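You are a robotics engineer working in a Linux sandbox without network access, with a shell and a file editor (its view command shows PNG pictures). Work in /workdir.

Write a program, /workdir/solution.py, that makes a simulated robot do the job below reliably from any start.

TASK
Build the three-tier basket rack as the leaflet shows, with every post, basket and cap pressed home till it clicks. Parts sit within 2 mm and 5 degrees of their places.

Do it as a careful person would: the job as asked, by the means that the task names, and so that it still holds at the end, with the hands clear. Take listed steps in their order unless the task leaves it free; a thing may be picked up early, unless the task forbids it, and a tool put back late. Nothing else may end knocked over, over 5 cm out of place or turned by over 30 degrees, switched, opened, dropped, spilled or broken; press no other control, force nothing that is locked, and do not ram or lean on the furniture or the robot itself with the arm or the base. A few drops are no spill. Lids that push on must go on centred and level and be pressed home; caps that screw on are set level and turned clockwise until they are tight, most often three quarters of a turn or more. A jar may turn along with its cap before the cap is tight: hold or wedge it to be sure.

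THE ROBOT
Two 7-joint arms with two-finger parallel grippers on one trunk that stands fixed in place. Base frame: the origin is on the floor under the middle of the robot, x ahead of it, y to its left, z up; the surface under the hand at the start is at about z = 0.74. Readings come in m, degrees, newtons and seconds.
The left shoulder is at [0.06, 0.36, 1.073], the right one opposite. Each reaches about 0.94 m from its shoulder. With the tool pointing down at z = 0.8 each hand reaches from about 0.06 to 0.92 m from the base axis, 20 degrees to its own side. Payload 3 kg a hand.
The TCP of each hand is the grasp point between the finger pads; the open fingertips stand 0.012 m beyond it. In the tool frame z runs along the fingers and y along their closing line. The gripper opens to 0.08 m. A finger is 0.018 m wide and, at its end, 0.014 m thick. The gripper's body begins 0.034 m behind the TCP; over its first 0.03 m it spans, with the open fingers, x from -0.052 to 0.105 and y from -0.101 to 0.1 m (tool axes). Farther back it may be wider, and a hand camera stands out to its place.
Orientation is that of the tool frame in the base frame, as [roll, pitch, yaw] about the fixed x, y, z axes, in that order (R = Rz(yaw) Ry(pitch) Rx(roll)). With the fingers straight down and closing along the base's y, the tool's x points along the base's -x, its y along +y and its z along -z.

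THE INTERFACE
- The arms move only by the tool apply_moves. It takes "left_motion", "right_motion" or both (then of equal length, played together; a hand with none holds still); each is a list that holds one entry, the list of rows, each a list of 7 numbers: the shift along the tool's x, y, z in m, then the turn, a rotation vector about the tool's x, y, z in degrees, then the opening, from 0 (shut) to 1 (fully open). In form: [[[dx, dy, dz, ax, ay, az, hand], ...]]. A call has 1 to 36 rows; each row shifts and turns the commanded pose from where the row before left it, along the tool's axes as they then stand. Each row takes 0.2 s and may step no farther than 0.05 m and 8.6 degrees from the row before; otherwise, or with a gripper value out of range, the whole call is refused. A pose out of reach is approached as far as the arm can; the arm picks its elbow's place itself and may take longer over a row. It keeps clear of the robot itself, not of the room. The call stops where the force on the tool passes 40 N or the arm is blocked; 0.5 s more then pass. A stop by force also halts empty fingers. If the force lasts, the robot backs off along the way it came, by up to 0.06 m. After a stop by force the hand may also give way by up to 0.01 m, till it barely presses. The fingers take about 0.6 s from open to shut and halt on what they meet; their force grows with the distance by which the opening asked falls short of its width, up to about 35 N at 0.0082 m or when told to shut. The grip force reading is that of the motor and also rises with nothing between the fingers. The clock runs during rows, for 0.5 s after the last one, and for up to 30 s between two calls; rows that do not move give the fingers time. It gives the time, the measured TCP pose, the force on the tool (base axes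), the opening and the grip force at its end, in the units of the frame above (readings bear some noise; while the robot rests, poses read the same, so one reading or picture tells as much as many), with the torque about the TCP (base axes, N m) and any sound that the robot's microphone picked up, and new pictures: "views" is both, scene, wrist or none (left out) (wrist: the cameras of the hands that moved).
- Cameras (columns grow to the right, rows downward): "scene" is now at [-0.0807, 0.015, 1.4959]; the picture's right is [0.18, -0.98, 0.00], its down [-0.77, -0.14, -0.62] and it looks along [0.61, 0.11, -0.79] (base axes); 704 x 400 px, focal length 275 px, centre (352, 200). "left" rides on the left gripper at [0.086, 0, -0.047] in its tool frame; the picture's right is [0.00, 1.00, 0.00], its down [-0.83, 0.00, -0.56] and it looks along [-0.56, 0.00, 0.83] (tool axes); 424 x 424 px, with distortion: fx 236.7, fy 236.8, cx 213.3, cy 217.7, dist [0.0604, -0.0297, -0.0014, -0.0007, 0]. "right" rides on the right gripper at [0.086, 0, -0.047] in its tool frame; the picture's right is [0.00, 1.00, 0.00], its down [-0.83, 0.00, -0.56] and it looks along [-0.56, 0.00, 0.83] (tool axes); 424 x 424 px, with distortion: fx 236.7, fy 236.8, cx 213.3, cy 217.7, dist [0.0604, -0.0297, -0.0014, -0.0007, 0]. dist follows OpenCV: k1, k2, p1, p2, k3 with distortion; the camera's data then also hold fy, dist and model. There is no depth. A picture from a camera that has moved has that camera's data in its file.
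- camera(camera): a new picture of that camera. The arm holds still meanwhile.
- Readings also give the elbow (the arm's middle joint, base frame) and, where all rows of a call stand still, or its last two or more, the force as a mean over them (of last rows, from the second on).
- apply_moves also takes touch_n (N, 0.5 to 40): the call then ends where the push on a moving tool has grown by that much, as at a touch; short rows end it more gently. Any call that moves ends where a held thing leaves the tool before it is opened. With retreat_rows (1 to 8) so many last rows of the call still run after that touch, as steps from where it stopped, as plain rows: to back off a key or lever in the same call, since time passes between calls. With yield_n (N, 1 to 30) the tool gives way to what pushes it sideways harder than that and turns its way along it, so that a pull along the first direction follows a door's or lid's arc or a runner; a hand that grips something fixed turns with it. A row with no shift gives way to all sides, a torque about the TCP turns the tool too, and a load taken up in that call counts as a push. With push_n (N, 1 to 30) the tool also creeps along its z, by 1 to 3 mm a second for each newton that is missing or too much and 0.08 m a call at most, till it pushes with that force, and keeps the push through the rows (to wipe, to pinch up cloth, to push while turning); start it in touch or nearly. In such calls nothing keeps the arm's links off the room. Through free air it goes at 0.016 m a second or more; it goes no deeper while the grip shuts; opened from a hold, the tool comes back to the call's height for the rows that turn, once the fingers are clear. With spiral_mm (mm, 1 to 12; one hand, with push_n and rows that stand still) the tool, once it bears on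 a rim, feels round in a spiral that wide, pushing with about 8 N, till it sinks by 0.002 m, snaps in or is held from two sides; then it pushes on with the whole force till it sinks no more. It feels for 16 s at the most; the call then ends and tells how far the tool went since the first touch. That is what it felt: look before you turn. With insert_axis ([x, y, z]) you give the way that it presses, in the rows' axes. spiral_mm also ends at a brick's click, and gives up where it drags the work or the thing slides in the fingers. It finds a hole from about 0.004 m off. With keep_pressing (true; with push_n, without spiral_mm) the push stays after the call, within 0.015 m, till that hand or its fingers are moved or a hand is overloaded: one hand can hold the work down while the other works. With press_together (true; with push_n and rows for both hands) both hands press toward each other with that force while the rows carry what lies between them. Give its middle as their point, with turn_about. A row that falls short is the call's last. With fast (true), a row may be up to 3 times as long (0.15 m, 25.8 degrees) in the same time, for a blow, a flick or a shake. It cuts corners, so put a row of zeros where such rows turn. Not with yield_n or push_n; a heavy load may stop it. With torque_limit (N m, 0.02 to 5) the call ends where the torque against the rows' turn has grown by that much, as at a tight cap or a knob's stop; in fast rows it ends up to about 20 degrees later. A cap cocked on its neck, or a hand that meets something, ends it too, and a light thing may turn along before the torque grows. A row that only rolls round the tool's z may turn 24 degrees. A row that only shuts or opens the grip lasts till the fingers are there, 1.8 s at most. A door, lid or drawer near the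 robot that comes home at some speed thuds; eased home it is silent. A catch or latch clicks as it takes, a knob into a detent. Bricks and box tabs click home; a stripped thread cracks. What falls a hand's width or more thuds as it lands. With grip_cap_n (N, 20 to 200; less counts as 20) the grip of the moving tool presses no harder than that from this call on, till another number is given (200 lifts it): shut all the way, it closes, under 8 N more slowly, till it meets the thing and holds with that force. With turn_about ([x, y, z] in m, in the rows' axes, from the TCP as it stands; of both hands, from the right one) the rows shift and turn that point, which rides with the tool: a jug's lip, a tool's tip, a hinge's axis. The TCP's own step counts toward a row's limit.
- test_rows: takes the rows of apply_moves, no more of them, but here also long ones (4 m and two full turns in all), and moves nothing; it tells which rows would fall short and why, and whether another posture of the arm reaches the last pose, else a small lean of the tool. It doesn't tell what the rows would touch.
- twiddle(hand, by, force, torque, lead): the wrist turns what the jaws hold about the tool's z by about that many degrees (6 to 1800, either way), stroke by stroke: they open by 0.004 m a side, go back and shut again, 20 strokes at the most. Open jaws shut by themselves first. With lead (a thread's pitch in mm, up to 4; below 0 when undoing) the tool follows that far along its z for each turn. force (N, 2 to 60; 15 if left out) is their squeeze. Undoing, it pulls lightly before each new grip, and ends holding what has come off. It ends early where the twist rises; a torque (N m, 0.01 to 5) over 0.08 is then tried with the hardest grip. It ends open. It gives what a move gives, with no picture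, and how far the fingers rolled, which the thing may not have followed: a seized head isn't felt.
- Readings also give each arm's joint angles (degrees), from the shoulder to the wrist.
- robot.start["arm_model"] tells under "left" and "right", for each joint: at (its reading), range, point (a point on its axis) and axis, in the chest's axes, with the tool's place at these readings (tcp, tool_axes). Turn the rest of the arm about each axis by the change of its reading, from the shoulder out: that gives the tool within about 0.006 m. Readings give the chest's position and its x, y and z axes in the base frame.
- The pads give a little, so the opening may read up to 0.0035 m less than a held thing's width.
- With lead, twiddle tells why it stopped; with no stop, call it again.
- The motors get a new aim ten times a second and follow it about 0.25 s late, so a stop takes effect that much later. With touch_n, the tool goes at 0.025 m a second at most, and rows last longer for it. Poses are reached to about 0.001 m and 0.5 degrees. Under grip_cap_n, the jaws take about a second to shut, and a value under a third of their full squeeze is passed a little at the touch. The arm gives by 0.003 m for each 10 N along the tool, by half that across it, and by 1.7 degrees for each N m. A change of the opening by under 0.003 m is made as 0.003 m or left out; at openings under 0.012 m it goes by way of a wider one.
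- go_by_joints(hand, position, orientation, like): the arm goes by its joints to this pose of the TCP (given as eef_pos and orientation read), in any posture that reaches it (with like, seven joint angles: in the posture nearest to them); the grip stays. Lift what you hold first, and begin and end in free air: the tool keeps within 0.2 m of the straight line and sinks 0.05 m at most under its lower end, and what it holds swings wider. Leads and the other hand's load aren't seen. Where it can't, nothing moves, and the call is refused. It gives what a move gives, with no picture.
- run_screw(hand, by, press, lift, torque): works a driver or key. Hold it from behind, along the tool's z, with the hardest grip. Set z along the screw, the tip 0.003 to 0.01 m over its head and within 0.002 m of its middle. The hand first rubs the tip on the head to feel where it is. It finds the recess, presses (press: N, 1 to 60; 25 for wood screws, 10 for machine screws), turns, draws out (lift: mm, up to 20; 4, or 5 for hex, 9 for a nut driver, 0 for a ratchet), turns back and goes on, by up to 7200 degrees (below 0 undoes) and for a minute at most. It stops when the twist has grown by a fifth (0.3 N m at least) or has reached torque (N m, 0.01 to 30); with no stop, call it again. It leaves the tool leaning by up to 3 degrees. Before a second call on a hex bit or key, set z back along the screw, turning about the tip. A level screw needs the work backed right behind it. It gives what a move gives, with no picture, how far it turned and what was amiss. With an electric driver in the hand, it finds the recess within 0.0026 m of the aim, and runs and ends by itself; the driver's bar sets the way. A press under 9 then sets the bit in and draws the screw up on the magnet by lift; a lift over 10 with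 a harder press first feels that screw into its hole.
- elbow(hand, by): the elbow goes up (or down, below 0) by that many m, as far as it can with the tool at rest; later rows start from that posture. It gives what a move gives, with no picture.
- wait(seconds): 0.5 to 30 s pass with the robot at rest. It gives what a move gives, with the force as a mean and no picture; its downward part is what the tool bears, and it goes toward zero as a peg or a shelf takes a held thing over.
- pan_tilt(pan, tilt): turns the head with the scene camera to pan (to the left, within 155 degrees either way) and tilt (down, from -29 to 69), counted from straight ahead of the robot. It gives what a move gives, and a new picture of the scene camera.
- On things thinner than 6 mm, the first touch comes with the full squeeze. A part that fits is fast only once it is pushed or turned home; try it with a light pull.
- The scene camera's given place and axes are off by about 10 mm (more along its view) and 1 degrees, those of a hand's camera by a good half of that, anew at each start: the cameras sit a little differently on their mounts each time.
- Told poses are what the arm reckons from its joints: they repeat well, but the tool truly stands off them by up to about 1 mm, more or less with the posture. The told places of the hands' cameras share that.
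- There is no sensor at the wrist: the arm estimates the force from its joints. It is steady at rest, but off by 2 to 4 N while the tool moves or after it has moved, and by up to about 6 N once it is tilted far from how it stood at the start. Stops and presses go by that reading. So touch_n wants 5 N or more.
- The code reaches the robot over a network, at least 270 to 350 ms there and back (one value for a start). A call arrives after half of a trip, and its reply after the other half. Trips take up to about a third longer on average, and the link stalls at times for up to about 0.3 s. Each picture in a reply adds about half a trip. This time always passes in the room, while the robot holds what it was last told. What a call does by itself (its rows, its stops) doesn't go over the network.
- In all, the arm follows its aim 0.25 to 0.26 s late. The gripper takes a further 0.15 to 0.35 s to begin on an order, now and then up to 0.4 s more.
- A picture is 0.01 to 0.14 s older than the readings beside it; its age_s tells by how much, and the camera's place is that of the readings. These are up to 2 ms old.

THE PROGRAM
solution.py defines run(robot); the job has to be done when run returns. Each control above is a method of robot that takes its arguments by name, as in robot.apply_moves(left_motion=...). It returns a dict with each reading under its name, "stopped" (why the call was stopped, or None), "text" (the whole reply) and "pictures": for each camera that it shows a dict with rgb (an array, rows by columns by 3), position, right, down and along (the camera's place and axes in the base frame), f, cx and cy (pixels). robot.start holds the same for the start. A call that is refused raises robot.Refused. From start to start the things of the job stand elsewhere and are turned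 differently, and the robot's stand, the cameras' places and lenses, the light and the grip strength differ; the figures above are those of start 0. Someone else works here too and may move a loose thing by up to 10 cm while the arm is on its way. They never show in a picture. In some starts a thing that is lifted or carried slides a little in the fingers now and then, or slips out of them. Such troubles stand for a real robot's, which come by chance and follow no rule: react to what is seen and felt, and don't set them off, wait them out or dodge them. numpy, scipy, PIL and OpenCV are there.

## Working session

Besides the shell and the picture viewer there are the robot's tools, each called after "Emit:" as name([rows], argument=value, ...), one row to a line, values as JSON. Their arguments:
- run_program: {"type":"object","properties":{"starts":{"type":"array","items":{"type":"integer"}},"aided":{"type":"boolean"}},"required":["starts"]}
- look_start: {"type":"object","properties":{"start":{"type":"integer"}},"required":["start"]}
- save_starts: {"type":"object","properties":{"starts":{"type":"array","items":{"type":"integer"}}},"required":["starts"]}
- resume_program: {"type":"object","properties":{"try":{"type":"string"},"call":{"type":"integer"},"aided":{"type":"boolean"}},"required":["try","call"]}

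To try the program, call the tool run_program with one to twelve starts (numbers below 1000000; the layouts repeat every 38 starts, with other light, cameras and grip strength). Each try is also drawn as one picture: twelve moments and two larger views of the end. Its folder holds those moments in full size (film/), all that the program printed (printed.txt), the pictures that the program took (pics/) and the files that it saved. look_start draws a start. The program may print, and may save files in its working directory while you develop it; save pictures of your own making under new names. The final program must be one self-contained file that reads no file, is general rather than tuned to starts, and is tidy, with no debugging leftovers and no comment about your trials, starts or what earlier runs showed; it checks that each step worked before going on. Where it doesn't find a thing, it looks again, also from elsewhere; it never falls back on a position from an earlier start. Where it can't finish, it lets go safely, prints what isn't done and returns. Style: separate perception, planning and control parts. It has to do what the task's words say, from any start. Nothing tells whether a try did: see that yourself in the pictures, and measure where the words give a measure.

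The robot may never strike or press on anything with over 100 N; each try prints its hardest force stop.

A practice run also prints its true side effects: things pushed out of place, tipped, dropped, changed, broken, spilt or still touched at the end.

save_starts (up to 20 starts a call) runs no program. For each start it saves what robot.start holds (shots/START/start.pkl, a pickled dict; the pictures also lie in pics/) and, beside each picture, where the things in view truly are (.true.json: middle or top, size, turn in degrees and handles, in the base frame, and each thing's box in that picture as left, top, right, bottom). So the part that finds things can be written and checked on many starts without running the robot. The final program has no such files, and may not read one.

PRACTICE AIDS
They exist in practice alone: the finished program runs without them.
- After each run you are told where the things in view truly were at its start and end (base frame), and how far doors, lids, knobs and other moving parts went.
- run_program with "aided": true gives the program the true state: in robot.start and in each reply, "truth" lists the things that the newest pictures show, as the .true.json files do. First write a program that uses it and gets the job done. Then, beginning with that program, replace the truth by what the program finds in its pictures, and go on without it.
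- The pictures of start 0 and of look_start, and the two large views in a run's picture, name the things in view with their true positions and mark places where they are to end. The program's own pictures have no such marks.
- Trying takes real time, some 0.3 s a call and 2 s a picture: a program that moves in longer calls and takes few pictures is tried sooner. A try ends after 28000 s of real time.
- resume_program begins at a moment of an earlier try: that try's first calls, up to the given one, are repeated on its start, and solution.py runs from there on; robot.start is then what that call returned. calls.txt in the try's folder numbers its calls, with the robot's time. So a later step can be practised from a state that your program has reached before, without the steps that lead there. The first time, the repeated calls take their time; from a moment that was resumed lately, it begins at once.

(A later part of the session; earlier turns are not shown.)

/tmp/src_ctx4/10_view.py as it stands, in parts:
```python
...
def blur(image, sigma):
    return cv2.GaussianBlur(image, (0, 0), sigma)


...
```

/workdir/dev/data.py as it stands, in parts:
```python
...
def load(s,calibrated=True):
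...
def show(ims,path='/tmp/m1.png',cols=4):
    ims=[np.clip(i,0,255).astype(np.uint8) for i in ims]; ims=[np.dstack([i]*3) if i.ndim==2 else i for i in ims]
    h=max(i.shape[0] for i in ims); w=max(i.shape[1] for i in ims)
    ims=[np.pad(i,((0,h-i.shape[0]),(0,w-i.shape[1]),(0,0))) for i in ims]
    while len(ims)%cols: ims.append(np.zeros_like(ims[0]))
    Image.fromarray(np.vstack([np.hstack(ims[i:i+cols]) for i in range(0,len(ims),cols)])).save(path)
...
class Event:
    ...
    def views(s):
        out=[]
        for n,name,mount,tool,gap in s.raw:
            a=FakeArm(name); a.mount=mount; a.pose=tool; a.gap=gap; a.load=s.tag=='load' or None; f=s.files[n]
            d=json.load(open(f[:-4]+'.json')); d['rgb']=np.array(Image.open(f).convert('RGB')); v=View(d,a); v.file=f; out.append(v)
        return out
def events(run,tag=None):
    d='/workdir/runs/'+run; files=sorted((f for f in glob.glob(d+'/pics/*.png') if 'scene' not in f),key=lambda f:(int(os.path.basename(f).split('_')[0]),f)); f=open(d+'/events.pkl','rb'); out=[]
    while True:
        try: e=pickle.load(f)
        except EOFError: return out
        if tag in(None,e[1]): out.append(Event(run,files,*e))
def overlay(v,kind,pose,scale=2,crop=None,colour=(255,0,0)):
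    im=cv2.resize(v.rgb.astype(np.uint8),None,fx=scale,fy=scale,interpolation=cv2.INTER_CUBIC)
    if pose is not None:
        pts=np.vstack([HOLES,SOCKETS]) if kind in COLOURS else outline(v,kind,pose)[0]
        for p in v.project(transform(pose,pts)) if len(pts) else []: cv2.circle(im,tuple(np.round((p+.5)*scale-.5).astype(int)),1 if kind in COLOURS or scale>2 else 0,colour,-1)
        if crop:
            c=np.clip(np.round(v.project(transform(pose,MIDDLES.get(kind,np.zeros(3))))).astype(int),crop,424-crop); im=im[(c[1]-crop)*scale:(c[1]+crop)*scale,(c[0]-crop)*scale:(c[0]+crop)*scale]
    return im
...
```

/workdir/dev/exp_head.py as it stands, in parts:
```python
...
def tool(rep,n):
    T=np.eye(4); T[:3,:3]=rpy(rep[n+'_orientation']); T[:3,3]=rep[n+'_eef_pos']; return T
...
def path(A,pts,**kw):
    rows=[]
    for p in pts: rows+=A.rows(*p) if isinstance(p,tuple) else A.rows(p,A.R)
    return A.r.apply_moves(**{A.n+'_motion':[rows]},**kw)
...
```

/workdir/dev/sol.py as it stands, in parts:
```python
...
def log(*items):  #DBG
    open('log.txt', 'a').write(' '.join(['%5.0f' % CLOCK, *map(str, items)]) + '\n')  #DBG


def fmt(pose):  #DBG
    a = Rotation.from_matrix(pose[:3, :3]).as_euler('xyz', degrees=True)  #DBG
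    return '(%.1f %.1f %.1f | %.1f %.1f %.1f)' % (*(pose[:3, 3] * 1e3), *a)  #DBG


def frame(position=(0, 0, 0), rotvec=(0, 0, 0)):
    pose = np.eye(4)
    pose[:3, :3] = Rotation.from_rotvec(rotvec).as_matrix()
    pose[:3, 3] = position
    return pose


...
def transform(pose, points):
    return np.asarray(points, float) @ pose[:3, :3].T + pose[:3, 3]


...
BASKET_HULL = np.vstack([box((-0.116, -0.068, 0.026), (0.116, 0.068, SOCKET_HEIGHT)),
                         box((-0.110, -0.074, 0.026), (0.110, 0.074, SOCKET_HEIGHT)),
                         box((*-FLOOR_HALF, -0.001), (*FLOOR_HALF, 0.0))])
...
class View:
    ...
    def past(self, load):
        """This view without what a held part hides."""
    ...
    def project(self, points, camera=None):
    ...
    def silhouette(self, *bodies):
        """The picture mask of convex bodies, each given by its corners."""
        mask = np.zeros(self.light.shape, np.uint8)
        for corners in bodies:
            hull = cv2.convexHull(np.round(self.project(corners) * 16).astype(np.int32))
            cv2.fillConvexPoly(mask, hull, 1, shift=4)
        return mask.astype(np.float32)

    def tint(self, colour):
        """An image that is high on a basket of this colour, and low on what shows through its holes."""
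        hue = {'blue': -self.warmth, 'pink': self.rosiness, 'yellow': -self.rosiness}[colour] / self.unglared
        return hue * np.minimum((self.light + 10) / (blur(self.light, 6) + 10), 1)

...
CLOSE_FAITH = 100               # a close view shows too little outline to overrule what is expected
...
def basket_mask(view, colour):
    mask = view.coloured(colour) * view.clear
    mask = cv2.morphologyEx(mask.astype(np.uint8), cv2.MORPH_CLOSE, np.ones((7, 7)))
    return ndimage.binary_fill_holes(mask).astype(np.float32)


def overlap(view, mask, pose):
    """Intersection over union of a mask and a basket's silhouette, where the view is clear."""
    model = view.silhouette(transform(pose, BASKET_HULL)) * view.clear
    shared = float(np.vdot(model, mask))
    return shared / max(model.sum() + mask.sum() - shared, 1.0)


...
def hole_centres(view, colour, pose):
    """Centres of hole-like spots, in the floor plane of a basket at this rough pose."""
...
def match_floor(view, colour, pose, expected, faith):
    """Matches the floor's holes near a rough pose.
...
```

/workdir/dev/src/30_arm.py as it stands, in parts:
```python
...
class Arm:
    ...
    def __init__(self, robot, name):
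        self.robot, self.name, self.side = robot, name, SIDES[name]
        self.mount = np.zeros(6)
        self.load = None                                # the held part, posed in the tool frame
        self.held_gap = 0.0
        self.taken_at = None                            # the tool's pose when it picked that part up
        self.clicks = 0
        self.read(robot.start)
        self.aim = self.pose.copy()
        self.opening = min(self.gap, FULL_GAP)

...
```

```bash
cd /workdir/dev; cat > /tmp/v1.py <<'EOF'
import sys; sys.path.insert(0,'/workdir/dev')
from data import *
ims=[]
E=events('039_start156','spot'); e=[e for e in E if e.spot[1]<-.44][0]
for v in e.views: ims+= [overlay(v,'cap',e.result.pose,4,45)]
for v in e.views: ims+= [overlay(v,'cap',frame((.286,-.463,.74)),4,45)]
E=events('039_start183','locate'); e=[e for e in E if e.result is None][0]
ims.append(cv2.resize(overlay(e.views[0],'yellow',e.part.pose,2),(360,360),interpolation=cv2.INTER_AREA))
E=events('039_start168','locate'); 
for e in [e for e in E if e.clock>795][:3]: ims.append(overlay(e.views[0],'cap',e.part.pose,4,45))
show(ims)
EOF
./py -W ignore /tmp/v1.py; python3 -c "
import json
for s in (4,16): print([(t['centre'],t['tilt']) for t in json.load(open(f'/workdir/shots/{s}/pics/000_scene.true.json'))['things'] if 'cap' in t['name']])"
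```

```text
[([0.347, 0.405, 0.752], 0), ([0.298, 0.108, 0.752], 0), ([0.309, -0.132, 0.752], 0)]
[([0.338, 0.361, 0.752], 0), ([0.341, 0.491, 0.751], 69), ([0.376, 0.105, 0.752], 0)]
```

View /tmp/m1.png

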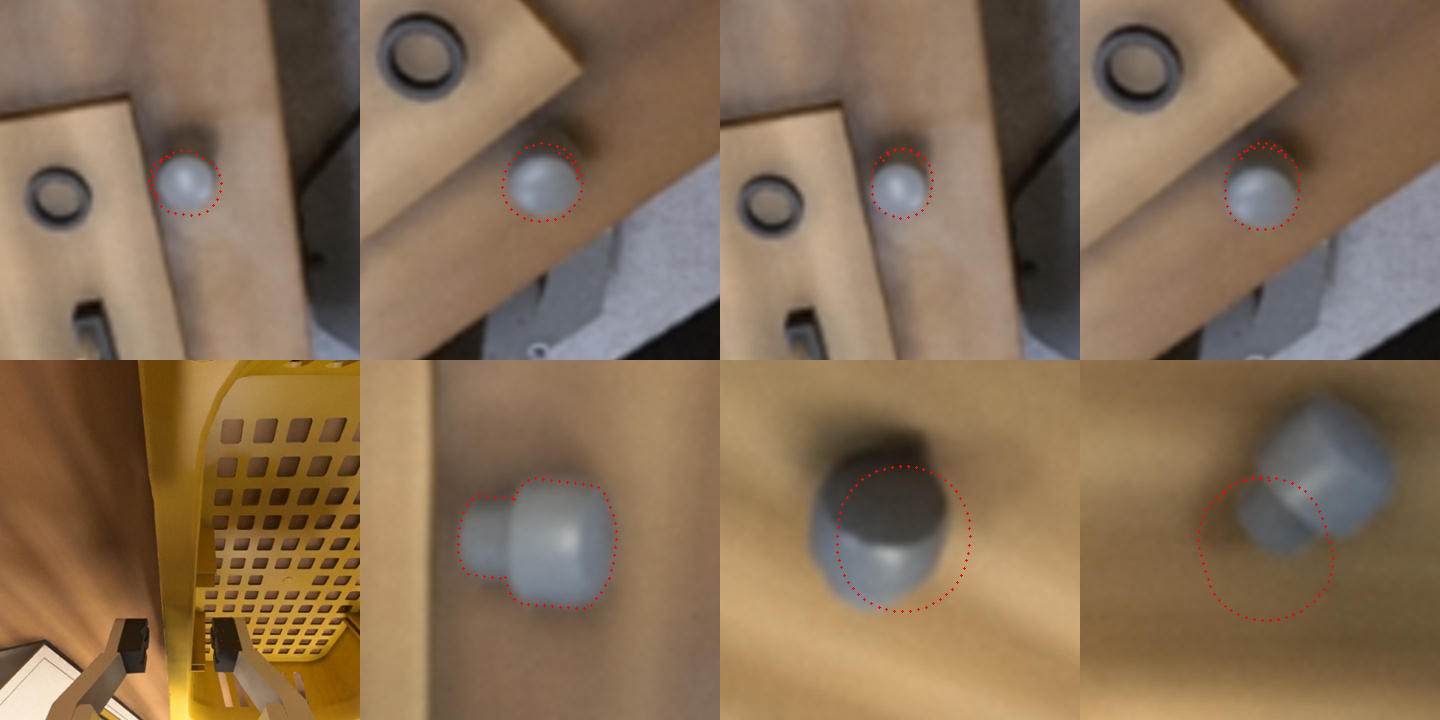

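```bash
cd /workdir/runs; grep -E "shift|TROUBLE|STOP|pick cap|spot .*cap|grasp .*(set|hand)|aside|locate cap.*False" 039_start175/log.txt | awk '$1>=560' | cut -c1-120 | head -28; echo; grep -E "TROUBLE|STOP|SHORT| off |pick yel|grasp|shift" 039_start166/log.txt | awk '$1>=640' | cut -c1-150 | head -12; echo;  grep -E "TROUBLE|STOP|rack |pick|fit " 039_start165/log.txt | grep -B5 -A1 -m3 TROUBLE | cut -c1-120 | tail -12
```

```text
  836 pick cap (659.9 -464.3 741.9 | -0.4 -0.3 0.0)
  872 pick cap (589.5 477.4 742.0 | -0.3 -0.4 0.0)
  898    STOP stopped in row 5 (left hand): the held thing left the tool; the commanded pose is now the measured one (70
  898 TROUBLE the cap slipped out of the fingers
  952    spot [ 0.738 -0.387  0.75 ] ('cap', '(738.6 -388.3 751.0 | -0.3 -0.6 0.0)')
  965    spot [0.585 0.363 0.741] ('cap', '(587.1 364.4 742.2 | -0.2 -0.4 0.0)')
  979    spot [0.675 0.168 0.741] ('cap', '(684.7 180.7 752.6 | 90.1 -30.0 -31.7)')
  979 pick cap (738.6 -388.3 751.0 | -0.3 -0.6 0.0)
 1017 pick cap (587.1 364.4 742.2 | -0.2 -0.4 0.0)
 1054 shift yellow [ 2.00000000e-01 -1.11022302e-16  0.00000000e+00]
 1079 pick cap (684.7 180.7 752.6 | 90.1 -30.0 -31.7)
 1079    grasp left set down 13.34 [ 58. -18.   0.] 0.088
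 1096 put aside left (645.0 69.0 744.1 | -0.0 -29.9 -90.0) [-90.  42.   0.]
 1116 pick cap (645.0 69.6 744.1 | 0.3 -29.9 -90.2)
 1116    grasp left set down 10.0 [-90.   0.   0.] 0.134
 1121    locate cap (645.0 69.6 744.1 | 0.3 -29.9 -90.2) -> False
 1121 TROUBLE the cap is not where it was
 1187    spot [0.645 0.09  0.741] ('cap', '(645.8 77.1 752.8 | -87.8 -9.8 -0.0)')
 1187 pick cap (645.8 77.1 752.8 | -87.8 -9.8 -0.0)
 1187    grasp left set down 13.08 [-90. -18.  -0.] 0.158
 1204 put aside left (645.0 69.4 743.9 | -0.0 -27.8 -90.0) [-90.  42.   0.]
 1216 pick cap (645.1 69.6 743.9 | -0.1 -27.7 -90.0)
 1216    grasp left set down 10.0 [-90.   0.   0.] 0.133
 1220    locate cap (645.1 69.6 743.9 | -0.1 -27.7 -90.0) -> False
 1220 TROUBLE the cap is not where it was
 1285    spot [0.642 0.093 0.741] ('cap', '(645.2 78.1 752.4 | -87.6 -9.8 2.3)')
 1285 pick cap (645.2 78.1 752.4 | -87.6 -9.8 2.3)
 1285    grasp left set down 13.07 [-87. -18.   0.] 0.162

  655    grasp left fit 0.06 [0. 0. 0.] 0.23
  688 pick yellow (738.9 -275.1 750.3 | 0.0 0.0 129.4)
  688    grasp right fit 3.0 [-51.   0.   0.] 0.152
  714    STOP stopped in row 5 (right hand): the held thing left the tool; the commanded pose is now the measured one (632.1 -147.8 1028.9 | -179.7 -0
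  714 TROUBLE the yellow basket slipped out of the fingers
  808 pick yellow (690.4 -139.5 750.3 | 0.0 0.0 -0.5)
  808    grasp right fit 3.0 [-0.  0.  0.] 0.14
  844    SHORT right hand would fall short: row 4 (row 4: the arm is stretched; short by 0.021 m and 0.0 degrees; no clear posture reaches the last po
  847    SHORT right hand would fall short: row 3 (row 3: the arm is stretched; short by 0.021 m and 0.0 degrees; no clear posture reaches the last po
  848    SHORT right hand would fall short: row 2 (row 2: the arm is stretched; short by 0.021 m and 0.0 degrees; no clear posture reaches the last po
  850    SHORT right hand would fall short: row 1 (row 1: the arm is stretched; short by 0.021 m and 0.0 degrees; no clear posture reaches the last po
  853    off 0 21.1 0.2 (732.5 71.2 1019.7 | 177.0 0.1 -83.5) [27.6, 63.3, 19.5, 27.2, -15.9, 93.5, -60.1]

  742    grasp right fit 3.83 [ -6. -11.  -0.] 0.155
  758 fit yellow right
  766    rack not seen
  769    rack not seen
  772    rack not seen
  776 TROUBLE the rack was not seen
  776 fit yellow right
  780    rack not seen
  783    rack not seen
  786    rack not seen
  790 TROUBLE the rack was not seen
  790 fit yellow right
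```

```bash
cd /workdir/dev; cat > /tmp/v1.py <<'EOF'
import sys; sys.path.insert(0,'/workdir/dev')
from data import *
ims=[]
E=[e for e in events('039_start165','rack') if e.clock>740]
print([(round(e.clock),e.result is not None) for e in E[:7]])
for e in E[:1]+E[3:5]: ims.append(overlay(e.views[0],'pink',e.before,1))
E=events('039_start184','locate'); 
for e in [e for e in E if e.result is None][:1]: ims.append(cv2.resize(overlay(e.views[0],'cap',e.part.pose,4,53),(424,424))); print(fmt(e.part.pose))
show(ims)
EOF
./py -W ignore /tmp/v1.py; sed -n '/^class Sighting/,$p' src/11_basket.py | sed -n '1,150p'; sed -n '/^class View/,/def project/p' src/10_view.py
```

```text
[(766, False), (780, False), (794, False), (809, False), (823, True), (849, True), (882, True)]
(574.1 -400.5 750.5 | -0.8 -0.7 0.0)
class Sighting:
    """A basket's pose in one view, with the floor holes that gave it."""
    view: View
    pose: np.ndarray
    holes: np.ndarray
    pixels: np.ndarray


def basket_mask(view, colour):
    mask = view.coloured(colour) * view.clear
    mask = cv2.morphologyEx(mask.astype(np.uint8), cv2.MORPH_CLOSE, np.ones((7, 7)))
    return ndimage.binary_fill_holes(mask).astype(np.float32)


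def overlap(view, mask, pose):
    """Intersection over union of a mask and a basket's silhouette, where the view is clear."""
    model = view.silhouette(transform(pose, BASKET_HULL)) * view.clear
    shared = float(np.vdot(model, mask))
    return shared / max(model.sum() + mask.sum() - shared, 1.0)


def basket_outlines(view, colour, floor_z):
    """Rough poses of coloured patches that have a basket's outline, as (quality, pose)."""
    labels, count = ndimage.label(basket_mask(view, colour))
    found = []
    for label in np.flatnonzero(np.bincount(labels.ravel(), minlength=2)[1:] > 1200) + 1:
        mask = (labels == label).astype(np.float32)
        points = view.on_plane(np.argwhere(mask)[::7, ::-1], floor_z + 0.035)
        (x, y), (first, second), angle = cv2.minAreaRect(points[:, :2].astype(np.float32) * 1000)
        if not 100 < max(first, second) < 340:
            continue

        def place(values):
            return level_frame((values[0] / 500, values[1] / 500, floor_z), values[2])

        starts = [np.array([x / 2, y / 2, angle + turn]) for turn in (0, 90)]
        fits = [minimize(lambda values: -overlap(view, mask, place(values)), start,
                         method='Nelder-Mead',
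                         options={'initial_simplex': np.vstack([start, start + 6 * np.eye(3)]),
                                  'xatol': 0.5, 'fatol': 0.003, 'maxfev': 70})
                for start in starts]
        best = min(fits, key=lambda fit: fit.fun)
        seen = view.sees(transform(place(best.x), np.vstack([SOCKETS, HOLES[::12]]))).mean()
        found.append((-best.fun - 0.3 * (1 - seen), place(best.x)))
    return sorted((item for item in found if item[0] > 0.7), key=lambda item: -item[0])


def hole_centres(view, colour, pose):
    """Centres of hole-like spots, in the floor plane of a basket at this rough pose."""
    step = 0.00075
    grid = plane_grid((-0.12, -0.085), (0.12, 0.085), step)
    pixels = view.project(transform(pose, grid))
    tint = sample_pixels(view.tint(colour), pixels)
    response = blur(tint, 0.0055 / step) - blur(tint, 0.00225 / step)
    usable = cv2.erode(sample_pixels(view.clear, pixels), np.ones((15, 15)), borderValue=0) > 0.99
    inside = sample_pixels(basket_mask(view, colour), pixels) > 0.5
    spots = peaks(response, 11, 0.008)
    spots = spots[(usable & inside)[tuple(spots.T)]]
    if len(spots) < 12:
        return np.zeros((0, 2))
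    strength = response[tuple(spots.T)]
    i, j = spots[strength > 0.3 * np.median(strength[:40])].T
    middle = response[i, j]
    offsets = [0.5 * (a - b) / np.minimum(a + b - 2 * middle, -1e-9) for a, b in
               ((response[i - 1, j], response[i + 1, j]), (response[i, j - 1], response[i, j + 1]))]
    return grid[i, j, :2] + step * np.column_stack(offsets)


def grow_lattice(points, seed):
    """Numbers the points that lie on one square lattice with the seed: (chosen, indices)."""
    scaled = (points - seed) / HOLE_PITCH
    lifted = np.column_stack([scaled, np.ones(len(scaled))])
    index = scaled
    for radius in (1.5, 2.5, 3.5, 5, 8, 13, 13):
        nearest = np.round(index)
        chosen = (np.linalg.norm(index - nearest, axis=1) < (0.3 if radius < 3 else 0.2)) \
            & (np.linalg.norm(nearest, axis=1) < radius)
        if chosen.sum() < 5 or np.linalg.matrix_rank(lifted[chosen], 0.5) < 3:
            return np.zeros(len(points), bool), nearest
        warp = cv2.findHomography(scaled[chosen], nearest[chosen])[0] if chosen.sum() > 24 else None
        if warp is None:
            index = lifted @ np.linalg.lstsq(lifted[chosen], nearest[chosen], rcond=None)[0]
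        else:
            index = cv2.perspectiveTransform(scaled[None], warp)[0]
    return chosen, nearest


def holes_in_sight(view, pose, holes):
    """Which holes neither the basket's walls nor the fingers hide."""
    toward = transform(inverse(pose), view.position) - holes
    at_rim = holes + toward * (0.041 / np.maximum(toward[:, 2:], 1e-3))
    return (np.abs(at_rim[:, :2]) < [0.099, 0.057]).all(1) & view.sees(transform(pose, holes))


def solve_pose(view, pose, holes, pixels, level=False):
    """The pose near the given one that puts the holes on their pixels, and the misses."""
    if level:
        pose = level_frame(pose[:3, 3], yaw_of(pose))

    def place(values):
        return pose @ frame(values[:3], (0, 0, values[3]) if level else values[3:])

    fit = least_squares(lambda values: (view.project(transform(place(values), holes)) - pixels).ravel(),
                        np.zeros(4 if level else 6), loss='cauchy', f_scale=0.6, x_scale=1e-3,
                        max_nfev=25)
    return place(fit.x), np.linalg.norm(fit.fun.reshape(-1, 2), axis=1)


def match_floor(view, colour, pose, expected, faith):
    """Matches the floor's holes near a rough pose.

    The outline tells which hole is which; a match at the expected pose counts `faith` holes more.
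    """
    points = hole_centres(view, colour, pose)
    if len(points) < 16:
        return None
    crowd = np.array([len(near) for near in cKDTree(points).query_ball_point(points, 0.03)])
    seeds = points[np.argsort(np.linalg.norm(points, axis=1) * 100 - crowd)[:5]]
    (chosen, index), seed = max(((grow_lattice(points, seed), seed) for seed in seeds),
                                key=lambda item: item[0][0].sum())
    if chosen.sum() < 16:
        return None
    index = index[chosen] + np.round(seed / HOLE_PITCH - [0, 0.5]) + [0, 0.5]
    pixels = view.project(transform(pose, np.pad(points[chosen], ((0, 0), (0, 1)))))
    holes = np.pad(index * HOLE_PITCH, ((0, 0), (0, 1)))
    pose, misses = solve_pose(view, pose, holes, pixels)
    trust = 1 / (1 + (misses / (3 * np.median(misses))) ** 4)
    mask = basket_mask(view, colour)
    mask *= cv2.dilate(view.silhouette(transform(pose, BASKET_HULL)), np.ones((61, 61)))
    choices = []
    for offset in itertools.product(range(-2, 3), repeat=2):
        moved = pose @ frame((*(offset * HOLE_PITCH), 0))
        same = np.abs((index - offset)[:, None] - HOLE_INDEX).sum(2) < 0.1
        missed = (holes_in_sight(view, moved, HOLES) & ~same.any(0)).sum()
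        in_solid_middle = (np.abs(index - offset) < 0.6).all(1)
        stray = transform(moved @ inverse(expected), view.tool[:3, 3]) - view.tool[:3, 3]
        score = (trust @ (same.any(1) - 4.0 * in_solid_middle) - missed + 200 * overlap(view, mask, moved)
                 + faith * (np.linalg.norm(stray @ expected[:3, :2]) < 0.004))
        choices.append((score, moved, same, missed))
    global CHOICES; CHOICES = choices  #DBG
    _, pose, same, missed = max(choices, key=lambda choice: choice[0])
    spot, hole = np.nonzero(same & holes_in_sight(view, pose, HOLES))
    if len(spot) < max(16, 0.8 * missed) or overlap(view, mask, pose) < 0.55 - 0.003 * faith:
        return None
    return Sighting(view, pose, HOLES[hole], pixels[spot])


def sight_basket(view, colour, guess, level=False, faith=0):
    """The basket's exact pose, starting from a rough one; None if it is not there."""
    sighting = match_floor(view, colour, guess, guess, faith)
class View:
    """A picture of a hand camera, placed with the arm's current estimate of its mount."""

    def __init__(self, picture, arm):
        self.arm, self.tool, self.gap = arm, arm.pose.copy(), arm.gap
        self.number = next(PICTURES)  #DBG
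        self.rgb = np.asarray(picture['rgb'], np.float32)
        axes = np.column_stack([picture['right'], picture['down'], picture['along']])
        self.told = frame(picture['position'], Rotation.from_matrix(axes).as_rotvec())
        self.focal = np.array([picture['f'], picture.get('fy', picture['f'])], float)
        self.centre = np.array([picture['cx'], picture['cy']], float)
        self.distortion = np.array(picture.get('dist', np.zeros(5)), float)
        red, green, blue = np.moveaxis(self.rgb, 2, 0)
        self.light = (red + green + blue) / 3
        total = 3 * self.light + 40
        self.warmth, self.rosiness = (red - blue) / total, (red - 2 * green + blue) / total
        self.unglared = 1 - 0.65 * ramp(self.light, 165, 235)
        self.colour = np.dstack([self.warmth, self.rosiness, 0.25 * np.log(self.light + 15)])
        self.find_wood_and_grey()
        self.update()

    def find_wood_and_grey(self):
        """Soft masks of bare wood and of colourless things, with the wood as the white balance."""
        woody = (np.abs(self.warmth - 0.22) < 0.09) & (np.abs(self.rosiness) < 0.05)
        warmth, rosiness, light = (np.median(image[woody]) if woody.sum() > 2000 else usual for
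                                   image, usual in ((self.warmth, 0.2), (self.rosiness, 0), (self.light, 110)))
        cooler = warmth - self.warmth
        neutral = 1 - ramp(np.abs(self.rosiness - rosiness), 0.04, 0.10)
        self.wood = neutral * (1 - ramp(np.abs(cooler), 0.08, 0.13))
        self.grey = neutral * ramp(cooler, 0.03, 0.16) * (1 - ramp(cooler, 0.28, 0.36))
        self.pale = self.grey * ramp(self.light / light, 0.55, 1.0)

    def update(self):
        """Takes over the arm's estimate of the camera mount, and masks the fingers."""
        self.camera = self.told @ frame(self.arm.mount[:3], self.arm.mount[3:])
        self.position = self.camera[:3, 3]
        pieces = [transform(self.tool, piece) for side in (1, -1)
                  for piece in finger_corners(self.gap, side)]
        margin = 3 if self.arm.mount.any() else 31
        self.clear = 1 - cv2.dilate(self.silhouette(*pieces), np.ones((margin, margin)))

    def past(self, load):
        """This view without what a held part hides."""
        if load is None:
            return self
        view = copy.copy(self)
        hidden = self.silhouette(*(transform(self.tool, body) for body in load.bodies()))
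        view.clear = self.clear * (1 - cv2.dilate(hidden, np.ones((5, 5))))
        return view

    def project(self, points, camera=None):
```

View /tmp/m1.png

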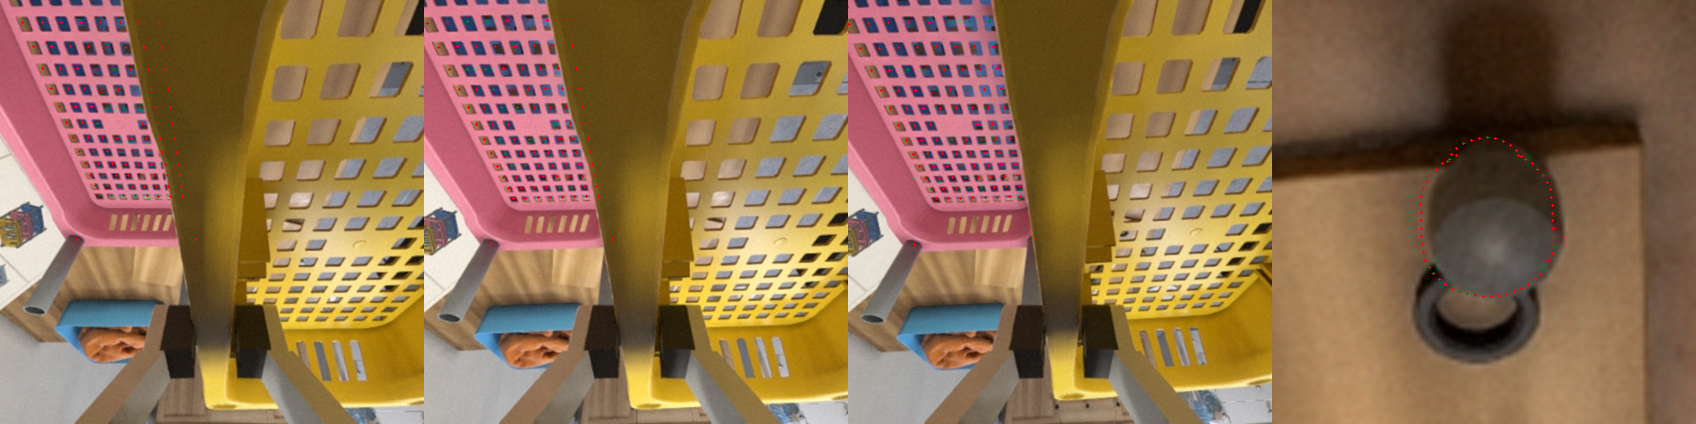

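```bash
cd /workdir/dev; sed -n '/^def sight_basket/,/^def solve_mount/p' src/11_basket.py; sed -n '/def tint/,/^$/p;/def coloured/,/^$/p' src/10_view.py; cat > /tmp/v2.py <<'EOF'
import sys; sys.path.insert(0,'/workdir/dev')
from data import *
import sol
e=[e for e in events('039_start165','rack') if e.clock>740][0]; v=e.views[0]
st=[x for x in events('039_start165','load') if x.clock<=e.clock][-1]; load=st.part; load.pose=st.result if st.result is not None else load.pose
v=v.past(load); print(fmt(e.before), fmt(load.pose))
def dbg(v,c,g,faith):
    print('points',len(hole_centres(v,c,g))); sol.CHOICES=None; r=match_floor(v,c,g,g,faith); print(r and (fmt(r.pose),len(r.holes)))
    if sol.CHOICES:
        m=basket_mask(v,c)
        for sc,mv,same,missed in sorted(sol.CHOICES,key=lambda c:-c[0])[:3]: print(round(sc),fmt(mv),same.sum(),missed,round(overlap(v,m,mv),2))
dbg(v,'pink',e.before,8)
e=[e for e in events('039_start183','locate') if e.result is None][0]; v2=e.views[0]; dbg(v2,'yellow',e.part.pose,CLOSE_FAITH)
t=v2.tint('yellow'); show([np.dstack([basket_mask(v,'pink')*255,v.clear*100,v.silhouette(transform(st.views[0].tool@load.pose,BASKET_HULL))*255]).astype(np.uint8),np.dstack([basket_mask(v2,'yellow')*255]*3).astype(np.uint8),np.dstack([np.clip((t-t.min())/np.ptp(t)*255,0,255)]*3).astype(np.uint8)],cols=3)
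EOF
./py -W ignore /tmp/v2.py
```

```text
def sight_basket(view, colour, guess, level=False, faith=0):
    """The basket's exact pose, starting from a rough one; None if it is not there."""
    sighting = match_floor(view, colour, guess, guess, faith)
    sighting = sighting and match_floor(view, colour, sighting.pose, guess, faith)
    if sighting is None:
        return None
    sighting.pose, misses = solve_pose(view, sighting.pose, sighting.holes, sighting.pixels, level)
    return sighting if np.median(misses) < 1.2 or level else None


def turned_like(pose, other):
    """A level basket's pose, taken the way round that is nearer to the other pose."""
    return level_frame(pose[:3, 3], yaw_of(other) + wrap(yaw_of(pose) - yaw_of(other), 180))


def search_basket(view, colour, guess, level=False, faith=0):
    """As sight_basket, but tries the whole picture if the basket is not at the guess."""
    sighting = sight_basket(view, colour, guess, level, faith)
    if sighting is None:
        for _, pose in basket_outlines(view, colour, guess[2, 3]):
            sighting = sighting or sight_basket(view, colour, turned_like(pose, guess), level)
    return sighting


def solve_mount(sightings, floor_z, floor_doubt):
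    def tint(self, colour):
        """An image that is high on a basket of this colour, and low on what shows through its holes."""
        hue = {'blue': -self.warmth, 'pink': self.rosiness, 'yellow': -self.rosiness}[colour] / self.unglared
        return hue * np.minimum((self.light + 10) / (blur(self.light, 6) + 10), 1)

    def coloured(self, colour):
        warmth, rosiness = blur(self.warmth / self.unglared, 0.8), blur(self.rosiness / self.unglared, 0.8)
        if colour == 'blue':
            return warmth < -0.13
        if colour == 'pink':
            return (rosiness > 0.09) & (rosiness > 0.62 * warmth)
        return (rosiness < -0.09) & (warmth > 0.2)

(674.7 35.8 837.6 | 0.0 0.0 -89.0) (9.5 64.8 42.9 | -179.0 10.1 -0.6)
points 0
None
points 30
None
179 (729.3 -303.2 752.5 | -0.1 -0.1 76.8) 27 46 0.5
79 (732.4 -290.1 752.6 | -0.1 -0.1 76.8) 27 46 0.5
75 (700.5 -310.3 752.4 | -0.1 -0.1 76.8) 21 14 0.36
```

View /tmp/m1.png

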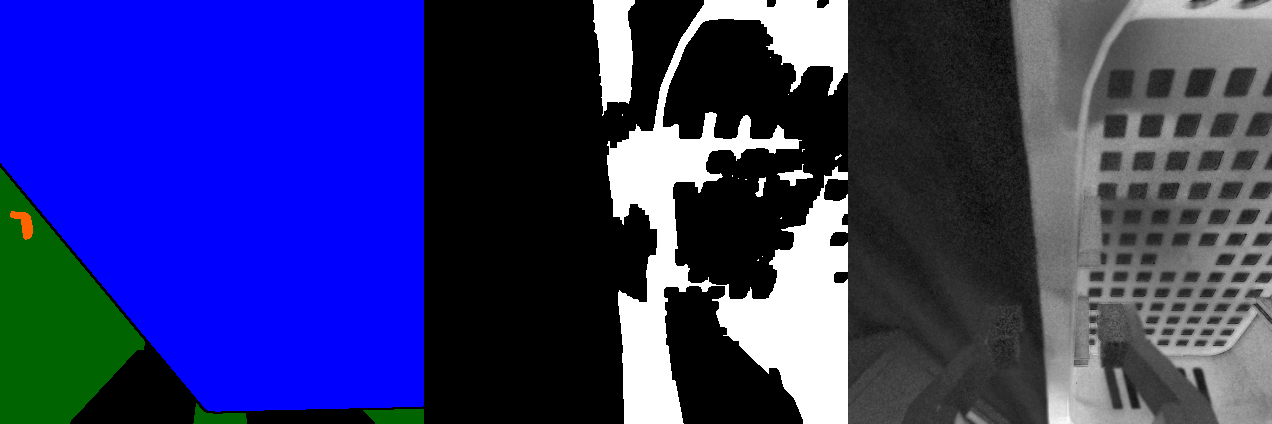

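```bash
cd /workdir/dev; sed -n '/    def project/,/def sees/p;/def silhouette/,/^$/p' src/10_view.py; cat > /tmp/wb.py <<'EOF'
import sys; sys.path.insert(0,'/workdir/dev')
from data import *
from PIL import Image
rows=[]
for d in sorted(glob.glob('/workdir/runs/03[34569]_*')):
    for cam in('left','right'):
        fs=sorted(glob.glob(f'{d}/pics/*_{cam}.png'),key=lambda f:int(os.path.basename(f).split('_')[0]))[:7]; W=[];Y=[];P=[];B=[]
        for f in fs:
            rgb=np.asarray(Image.open(f).convert('RGB'),np.float32); rgb=cv2.blur(rgb,(3,3)); r,g,b=np.moveaxis(rgb,2,0); t=r+g+b+40; w=(r-b)/t; ro=(r-2*g+b)/t
            m=(np.abs(w-.22)<.11)&(np.abs(ro)<.07)&(t>200); W.append((np.median(w[m]),np.median(ro[m]),np.median(np.log(r[m]/g[m])),np.median(np.log(b[m]/g[m]))))
            Y+=list(ro[(w>.33)&(ro<-.04)&(t>250)]); P+=list(ro[(ro>.1)&(ro>.62*w)&(t>250)]); B+=list(w[(w<-.13)&(t>200)])
        W=np.array(W); rows.append((d[-12:]+cam[0],*np.median(W,0),*W[:,2:].std(0),*(W[0,2:]-np.median(W,0)[2:]),np.median(Y or [np.nan]),np.median(P or [np.nan]),np.median(B or [np.nan])))
A=np.array([r[1:] for r in rows]); np.set_printoptions(precision=3,suppress=True,linewidth=150)
print('warm rosy logRG logBG  sdRG sdBG first-med(2) yellow pink blue'); print(np.nanpercentile(A,[0,10,50,90,100],axis=0))
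print([(r[0],np.round(r[1:],3)) for r in rows if '183' in r[0]]); ok=np.isfinite(A[:,8]); print(np.corrcoef(A[ok,1],A[ok,8])[0,1],np.polyfit(A[ok,1],A[ok,8],1))
EOF
./py -W ignore /tmp/wb.py
```

```text
    def project(self, points, camera=None):
        camera = self.camera if camera is None else camera
        local = (np.asarray(points, float) - camera[:3, 3]) @ camera[:3, :3]
        depth = np.maximum(local[..., 2], 1e-4)
        x, y = local[..., 0] / depth, local[..., 1] / depth
        k1, k2, p1, p2, _ = self.distortion
        r2 = np.minimum(x * x + y * y, 2.5)
        radial, inside = 1 + k1 * r2 + k2 * r2 * r2, r2 < 2.5
        u = x * radial + inside * (2 * p1 * x * y + p2 * (r2 + 2 * x * x))
        v = y * radial + inside * (p1 * (r2 + 2 * y * y) + 2 * p2 * x * y)
        return np.clip(np.stack([u, v], -1) * self.focal + self.centre, -5000, 5000)

    def rays(self, pixels):
        matrix = np.array([[self.focal[0], 0, self.centre[0]], [0, self.focal[1], self.centre[1]],
                           [0, 0, 1]])
        flat = cv2.undistortPoints(np.asarray(pixels, float).reshape(-1, 1, 2), matrix,
                                   self.distortion).reshape(-1, 2)
        return unit(np.column_stack([flat, np.ones(len(flat))]) @ self.camera[:3, :3].T)

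    def on_plane(self, pixels, z):
        rays = self.rays(pixels)
        return self.position + rays * ((z - self.position[2]) / np.minimum(rays[:, 2:], -0.05))

    def sample(self, image, points):
        """The image's values where the points appear; zero outside the picture."""
        return sample_pixels(image, self.project(points))

    def sees(self, points):
    def silhouette(self, *bodies):
        """The picture mask of convex bodies, each given by its corners."""
        mask = np.zeros(self.light.shape, np.uint8)
        for corners in bodies:
            hull = cv2.convexHull(np.round(self.project(corners) * 16).astype(np.int32))
            cv2.fillConvexPoly(mask, hull, 1, shift=4)
        return mask.astype(np.float32)

warm rosy logRG logBG  sdRG sdBG first-med(2) yellow pink blue
[[ 0.139 -0.027  0.177 -0.506  0.003  0.004 -0.028 -0.035 -0.242  0.141 -0.286]
 [ 0.162 -0.012  0.231 -0.442  0.005  0.009 -0.007 -0.017 -0.206  0.169 -0.26 ]
 [ 0.192  0.002  0.277 -0.388  0.008  0.014  0.     0.001 -0.18   0.19  -0.238]
 [ 0.22   0.015  0.327 -0.326  0.015  0.02   0.01   0.019 -0.154  0.207 -0.219]
 [ 0.245  0.022  0.375 -0.272  0.021  0.026  0.021  0.04  -0.126  0.225 -0.197]]
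[('039_start183l', array([ 0.194,  0.006,  0.287, -0.376,  0.005,  0.016,  0.   ,  0.008, -0.174,  0.179, -0.222], dtype=float32)), ('039_start183r', array([ 0.224,  0.009,  0.33 , -0.456,  0.013,  0.019,  0.006, -0.01 , -0.164,  0.155, -0.21 ], dtype=float32))]
0.8789634280502763 [ 1.816 -0.184]
```

```bash
cd /workdir/dev; cat > /tmp/v2.py <<'EOF'
import sys; sys.path.insert(0,'/workdir/dev')
from data import *
np.set_printoptions(precision=3,suppress=True,linewidth=150)
e=[e for e in events('039_start183','locate') if e.result is None][0]; v=e.views[0]
G=np.exp([-.053,0,.068])
def at(v,x,y,G=G):
    c=v.rgb[y-1:y+2,x-1:x+2].mean((0,1)); o=[]
    for k in (c,c*G): r,g,b=k; t=r+g+b+40; o+=[(r-b)/t,(r-2*g+b)/t]
    return c.round(),np.array(o)
for n,(x,y) in dict(floor=(330,45),floor2=(330,258),wall=(215,50),rim=(200,250),wood=(80,100),wood2=(150,280),hole=(312,82)).items(): print(n,*at(v,x,y))
e=[e for e in events('039_start156','spot') if e.spot[1]<-.44][0]
for v in e.views:
    c=v.project(np.array([.286,-.463,.752])).round().astype(int); print(c); print(np.round(v.warmth[c[1]-16:c[1]+17:2,c[0]]*100).astype(int),np.round(v.light[c[1]-16:c[1]+17:2,c[0]]).astype(int),np.round(v.grey[c[1]-16:c[1]+17:2,c[0]]*10).astype(int),sep='\n')
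e=[e for e in events('039_start184','locate') if e.result is None][0]; v=e.views[0]
c=v.project(e.part.middle).round().astype(int); print(np.round(v.warmth[c[1]-28:c[1]+17:2,c[0]]*100).astype(int),np.round(v.light[c[1]-28:c[1]+17:2,c[0]]).astype(int),np.round(v.warmth[c[1]-6,c[0]-24:c[0]+25:2]*100).astype(int),np.round(v.light[c[1]-6,c[0]-24:c[0]+25:2]).astype(int),sep='\n')
EOF
./py -W ignore /tmp/v2.py; sed -n '/^def picview/,/^def truth/p;/^class Event/,/^def events/p' data.py
```

```text
floor [166. 127.  58.] [ 0.276 -0.076  0.246 -0.088]
floor2 [174. 131.  61.] [ 0.277 -0.068  0.247 -0.08 ]
wall [140.  99.  42.] [ 0.305 -0.05   0.277 -0.064]
rim [112.  74.  18.] [ 0.387 -0.074  0.365 -0.095]
wood [102.  66.  39.] [0.252 0.035 0.222 0.025]
wood2 [128.  87.  54.] [0.24  0.024 0.208 0.015]
hole [112.  79.  52.] [0.21  0.018 0.178 0.011]
[211 177]
[13 13 12 12 12 10  1 -3 -3 -4 -4 -4 -2  4  5  6  7]
[102  89  70  60  62  65 107 138 161 172 165 150 141 139 141 143 133]
[ 0  0  1  0  0  2  9 10 10 10 10 10 10  7  6  5  5]
[207 201]
[13  8  8 11 11  9  4 -2 -3 -3 -3 -3 -3 -2  8 16 16]
[ 60  54  50  48  51  53  72 127 145 142 133 133 129 127 117 109 109]
[ 0  5  5  2  2  4  8 10 10 10 10 10 10 10  4  0  0]
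[28 27 27 30 27 22 20 18 18 17 18 17 14  8  7  6  6  4  5  5  4  4  4]
[ 24  23  14   9  15  28  30  37  37  37  37  42  44  64  65  71  80  91 100 100  92  85  85]
[18 18 16 15 15 15 19 16 15 17 17 17 17 16 15 17 18 17 15 15 19 15 15 16 15]
[ 99  94  92  91  85  76  44  44  46  41  40  43  42  42  43  39  39  42  44  43  41  75  98  98 101]
def picview(f,arm,gap=.08):
    d=json.load(open(f[:-4]+'.json')); d['rgb']=np.array(Image.open(f).convert('RGB'))
    told=frame(d['position'],Rotation.from_matrix(np.column_stack([d['right'],d['down'],d['along']])).as_rotvec())
    arm.pose=told@inverse(CT); arm.gap=gap; v=View(d,arm); v.file=f; return v
def truth(s): return json.load(open(f'/workdir/shots/{s%38}/pics/000_scene.true.json'))['things']
class Event:
    def __init__(s,run,files,clock,tag,views,data):
        s.run,s.files,s.clock,s.tag,s.raw=run,files,clock,tag,views; s.__dict__.update({k:unplain(v) for k,v in data.items()})
    @property
    def views(s):
        out=[]
        for n,name,mount,tool,gap in s.raw:
            a=FakeArm(name); a.mount=mount; a.pose=tool; a.gap=gap; a.load=s.tag=='load' or None; f=s.files[n]
            d=json.load(open(f[:-4]+'.json')); d['rgb']=np.array(Image.open(f).convert('RGB')); v=View(d,a); v.file=f; out.append(v)
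        return out
def events(run,tag=None):
```

```bash
cd /workdir/dev; cp -r src /tmp/src_ctx5; python3 build.py; cp sol.py /tmp/sol_old.py; grep -n "class FakeArm" -A3 data.py; ./pe <<'EOF'
sub('10_view.py','''        for corners in bodies:
            hull = cv2.convexHull(np.round(self.project(corners) * 16).astype(np.int32))
            cv2.fillConvexPoly(mask, hull, 1, shift=4)
        return mask.astype(np.float32)
''','''        for corners in filter(len, map(self.cut_to_front, bodies)):
            hull = cv2.convexHull(np.round(self.project(corners) * 16).astype(np.int32))
            cv2.fillConvexPoly(mask, hull, 1, shift=4)
        return mask.astype(np.float32)

    def cut_to_front(self, corners):
        """Points that span as much of a convex body as lies in front of the camera."""
        depth = (corners - self.position) @ self.camera[:3, 2] - 0.012
        front, back = depth > 0, depth <= 0
        shares = depth[front, None] / (depth[front, None] - depth[back])
        cuts = corners[front, None] + shares[..., None] * (corners[back] - corners[front, None])
        return np.vstack([corners[front], cuts.reshape(-1, 3)])
''',1)
sub('10_view.py','''class View:
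    """A picture of a hand camera, placed with the arm's current estimate of its mount."""
''','''def white_balance(rgb):
    """The channel gains that give the wood in a picture its usual colour; None if it shows too little."""
    pixels = blur(rgb, 1.0).reshape(-1, 3) + 1
    ratios = np.log(pixels[:, ::2] / pixels[:, 1:2]) - WOOD_RATIOS
    woody = (np.abs(ratios) < 0.22).all(1) & (pixels.sum(1) > 160)
    return np.exp(-np.insert(np.median(ratios[woody], 0), 1, 0)) if woody.mean() > 0.15 else None


class View:
    """A picture of a hand camera, placed with the arm's current estimate of its mount."""
''',1)
sub('10_view.py','''        self.rgb = np.asarray(picture['rgb'], np.float32)
''','''        self.rgb = np.array(picture['rgb'], np.float32)
        arm.gains = white_balance(self.rgb) if arm.gains is None else arm.gains
        self.rgb *= 1 if arm.gains is None else arm.gains
''',1)
sub('30_arm.py',"""        self.mount = np.zeros(6)
""","""        self.mount = np.zeros(6)                        # how the hand camera sits off its told place
        self.gains = None                               # and its white balance
""",1)
EOF
sed -n 1,30p src/10_view.py
```

```text
6:class FakeArm:
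7-    def __init__(s,name): s.name=name; s.mount=np.zeros(6); s.side=SIDES[name]; s.load=None
8-CT=frame((.086,0,-.047),Rotation.from_matrix(np.column_stack([[0,1,0],[-0.8261,0,-0.5635],[-0.5635,0,0.8261]])).as_rotvec())
9-def picview(f,arm,gap=.08):
# ======================================================================================
# Perception: pictures
# ======================================================================================

def ramp(values, low, high):
    return np.clip((values - low) / (high - low), 0, 1)


def blur(image, sigma):
    return cv2.GaussianBlur(image, (0, 0), sigma)


def finger_corners(gap, side):
    """Corners of the two convex pieces of a finger, its end and its strut, in the tool frame."""
    end = box((-0.010, gap / 2, -0.010), (0.010, gap / 2 + 0.015, FINGERTIP))
    strut = np.vstack([box((-0.010, gap / 2 + 0.001, -0.010), (0.010, gap / 2 + 0.017, -0.006)),
                       box((-0.012, gap / 2 + 0.004, -0.046), (0.012, gap / 2 + 0.028, -0.024))])
    return [piece * [1, side, 1] for piece in (end, strut)]


def white_balance(rgb):
    """The channel gains that give the wood in a picture its usual colour; None if it shows too little."""
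    pixels = blur(rgb, 1.0).reshape(-1, 3) + 1
    ratios = np.log(pixels[:, ::2] / pixels[:, 1:2]) - WOOD_RATIOS
    woody = (np.abs(ratios) < 0.22).all(1) & (pixels.sum(1) > 160)
    return np.exp(-np.insert(np.median(ratios[woody], 0), 1, 0)) if woody.mean() > 0.15 else None


class View:
    """A picture of a hand camera, placed with the arm's current estimate of its mount."""
```

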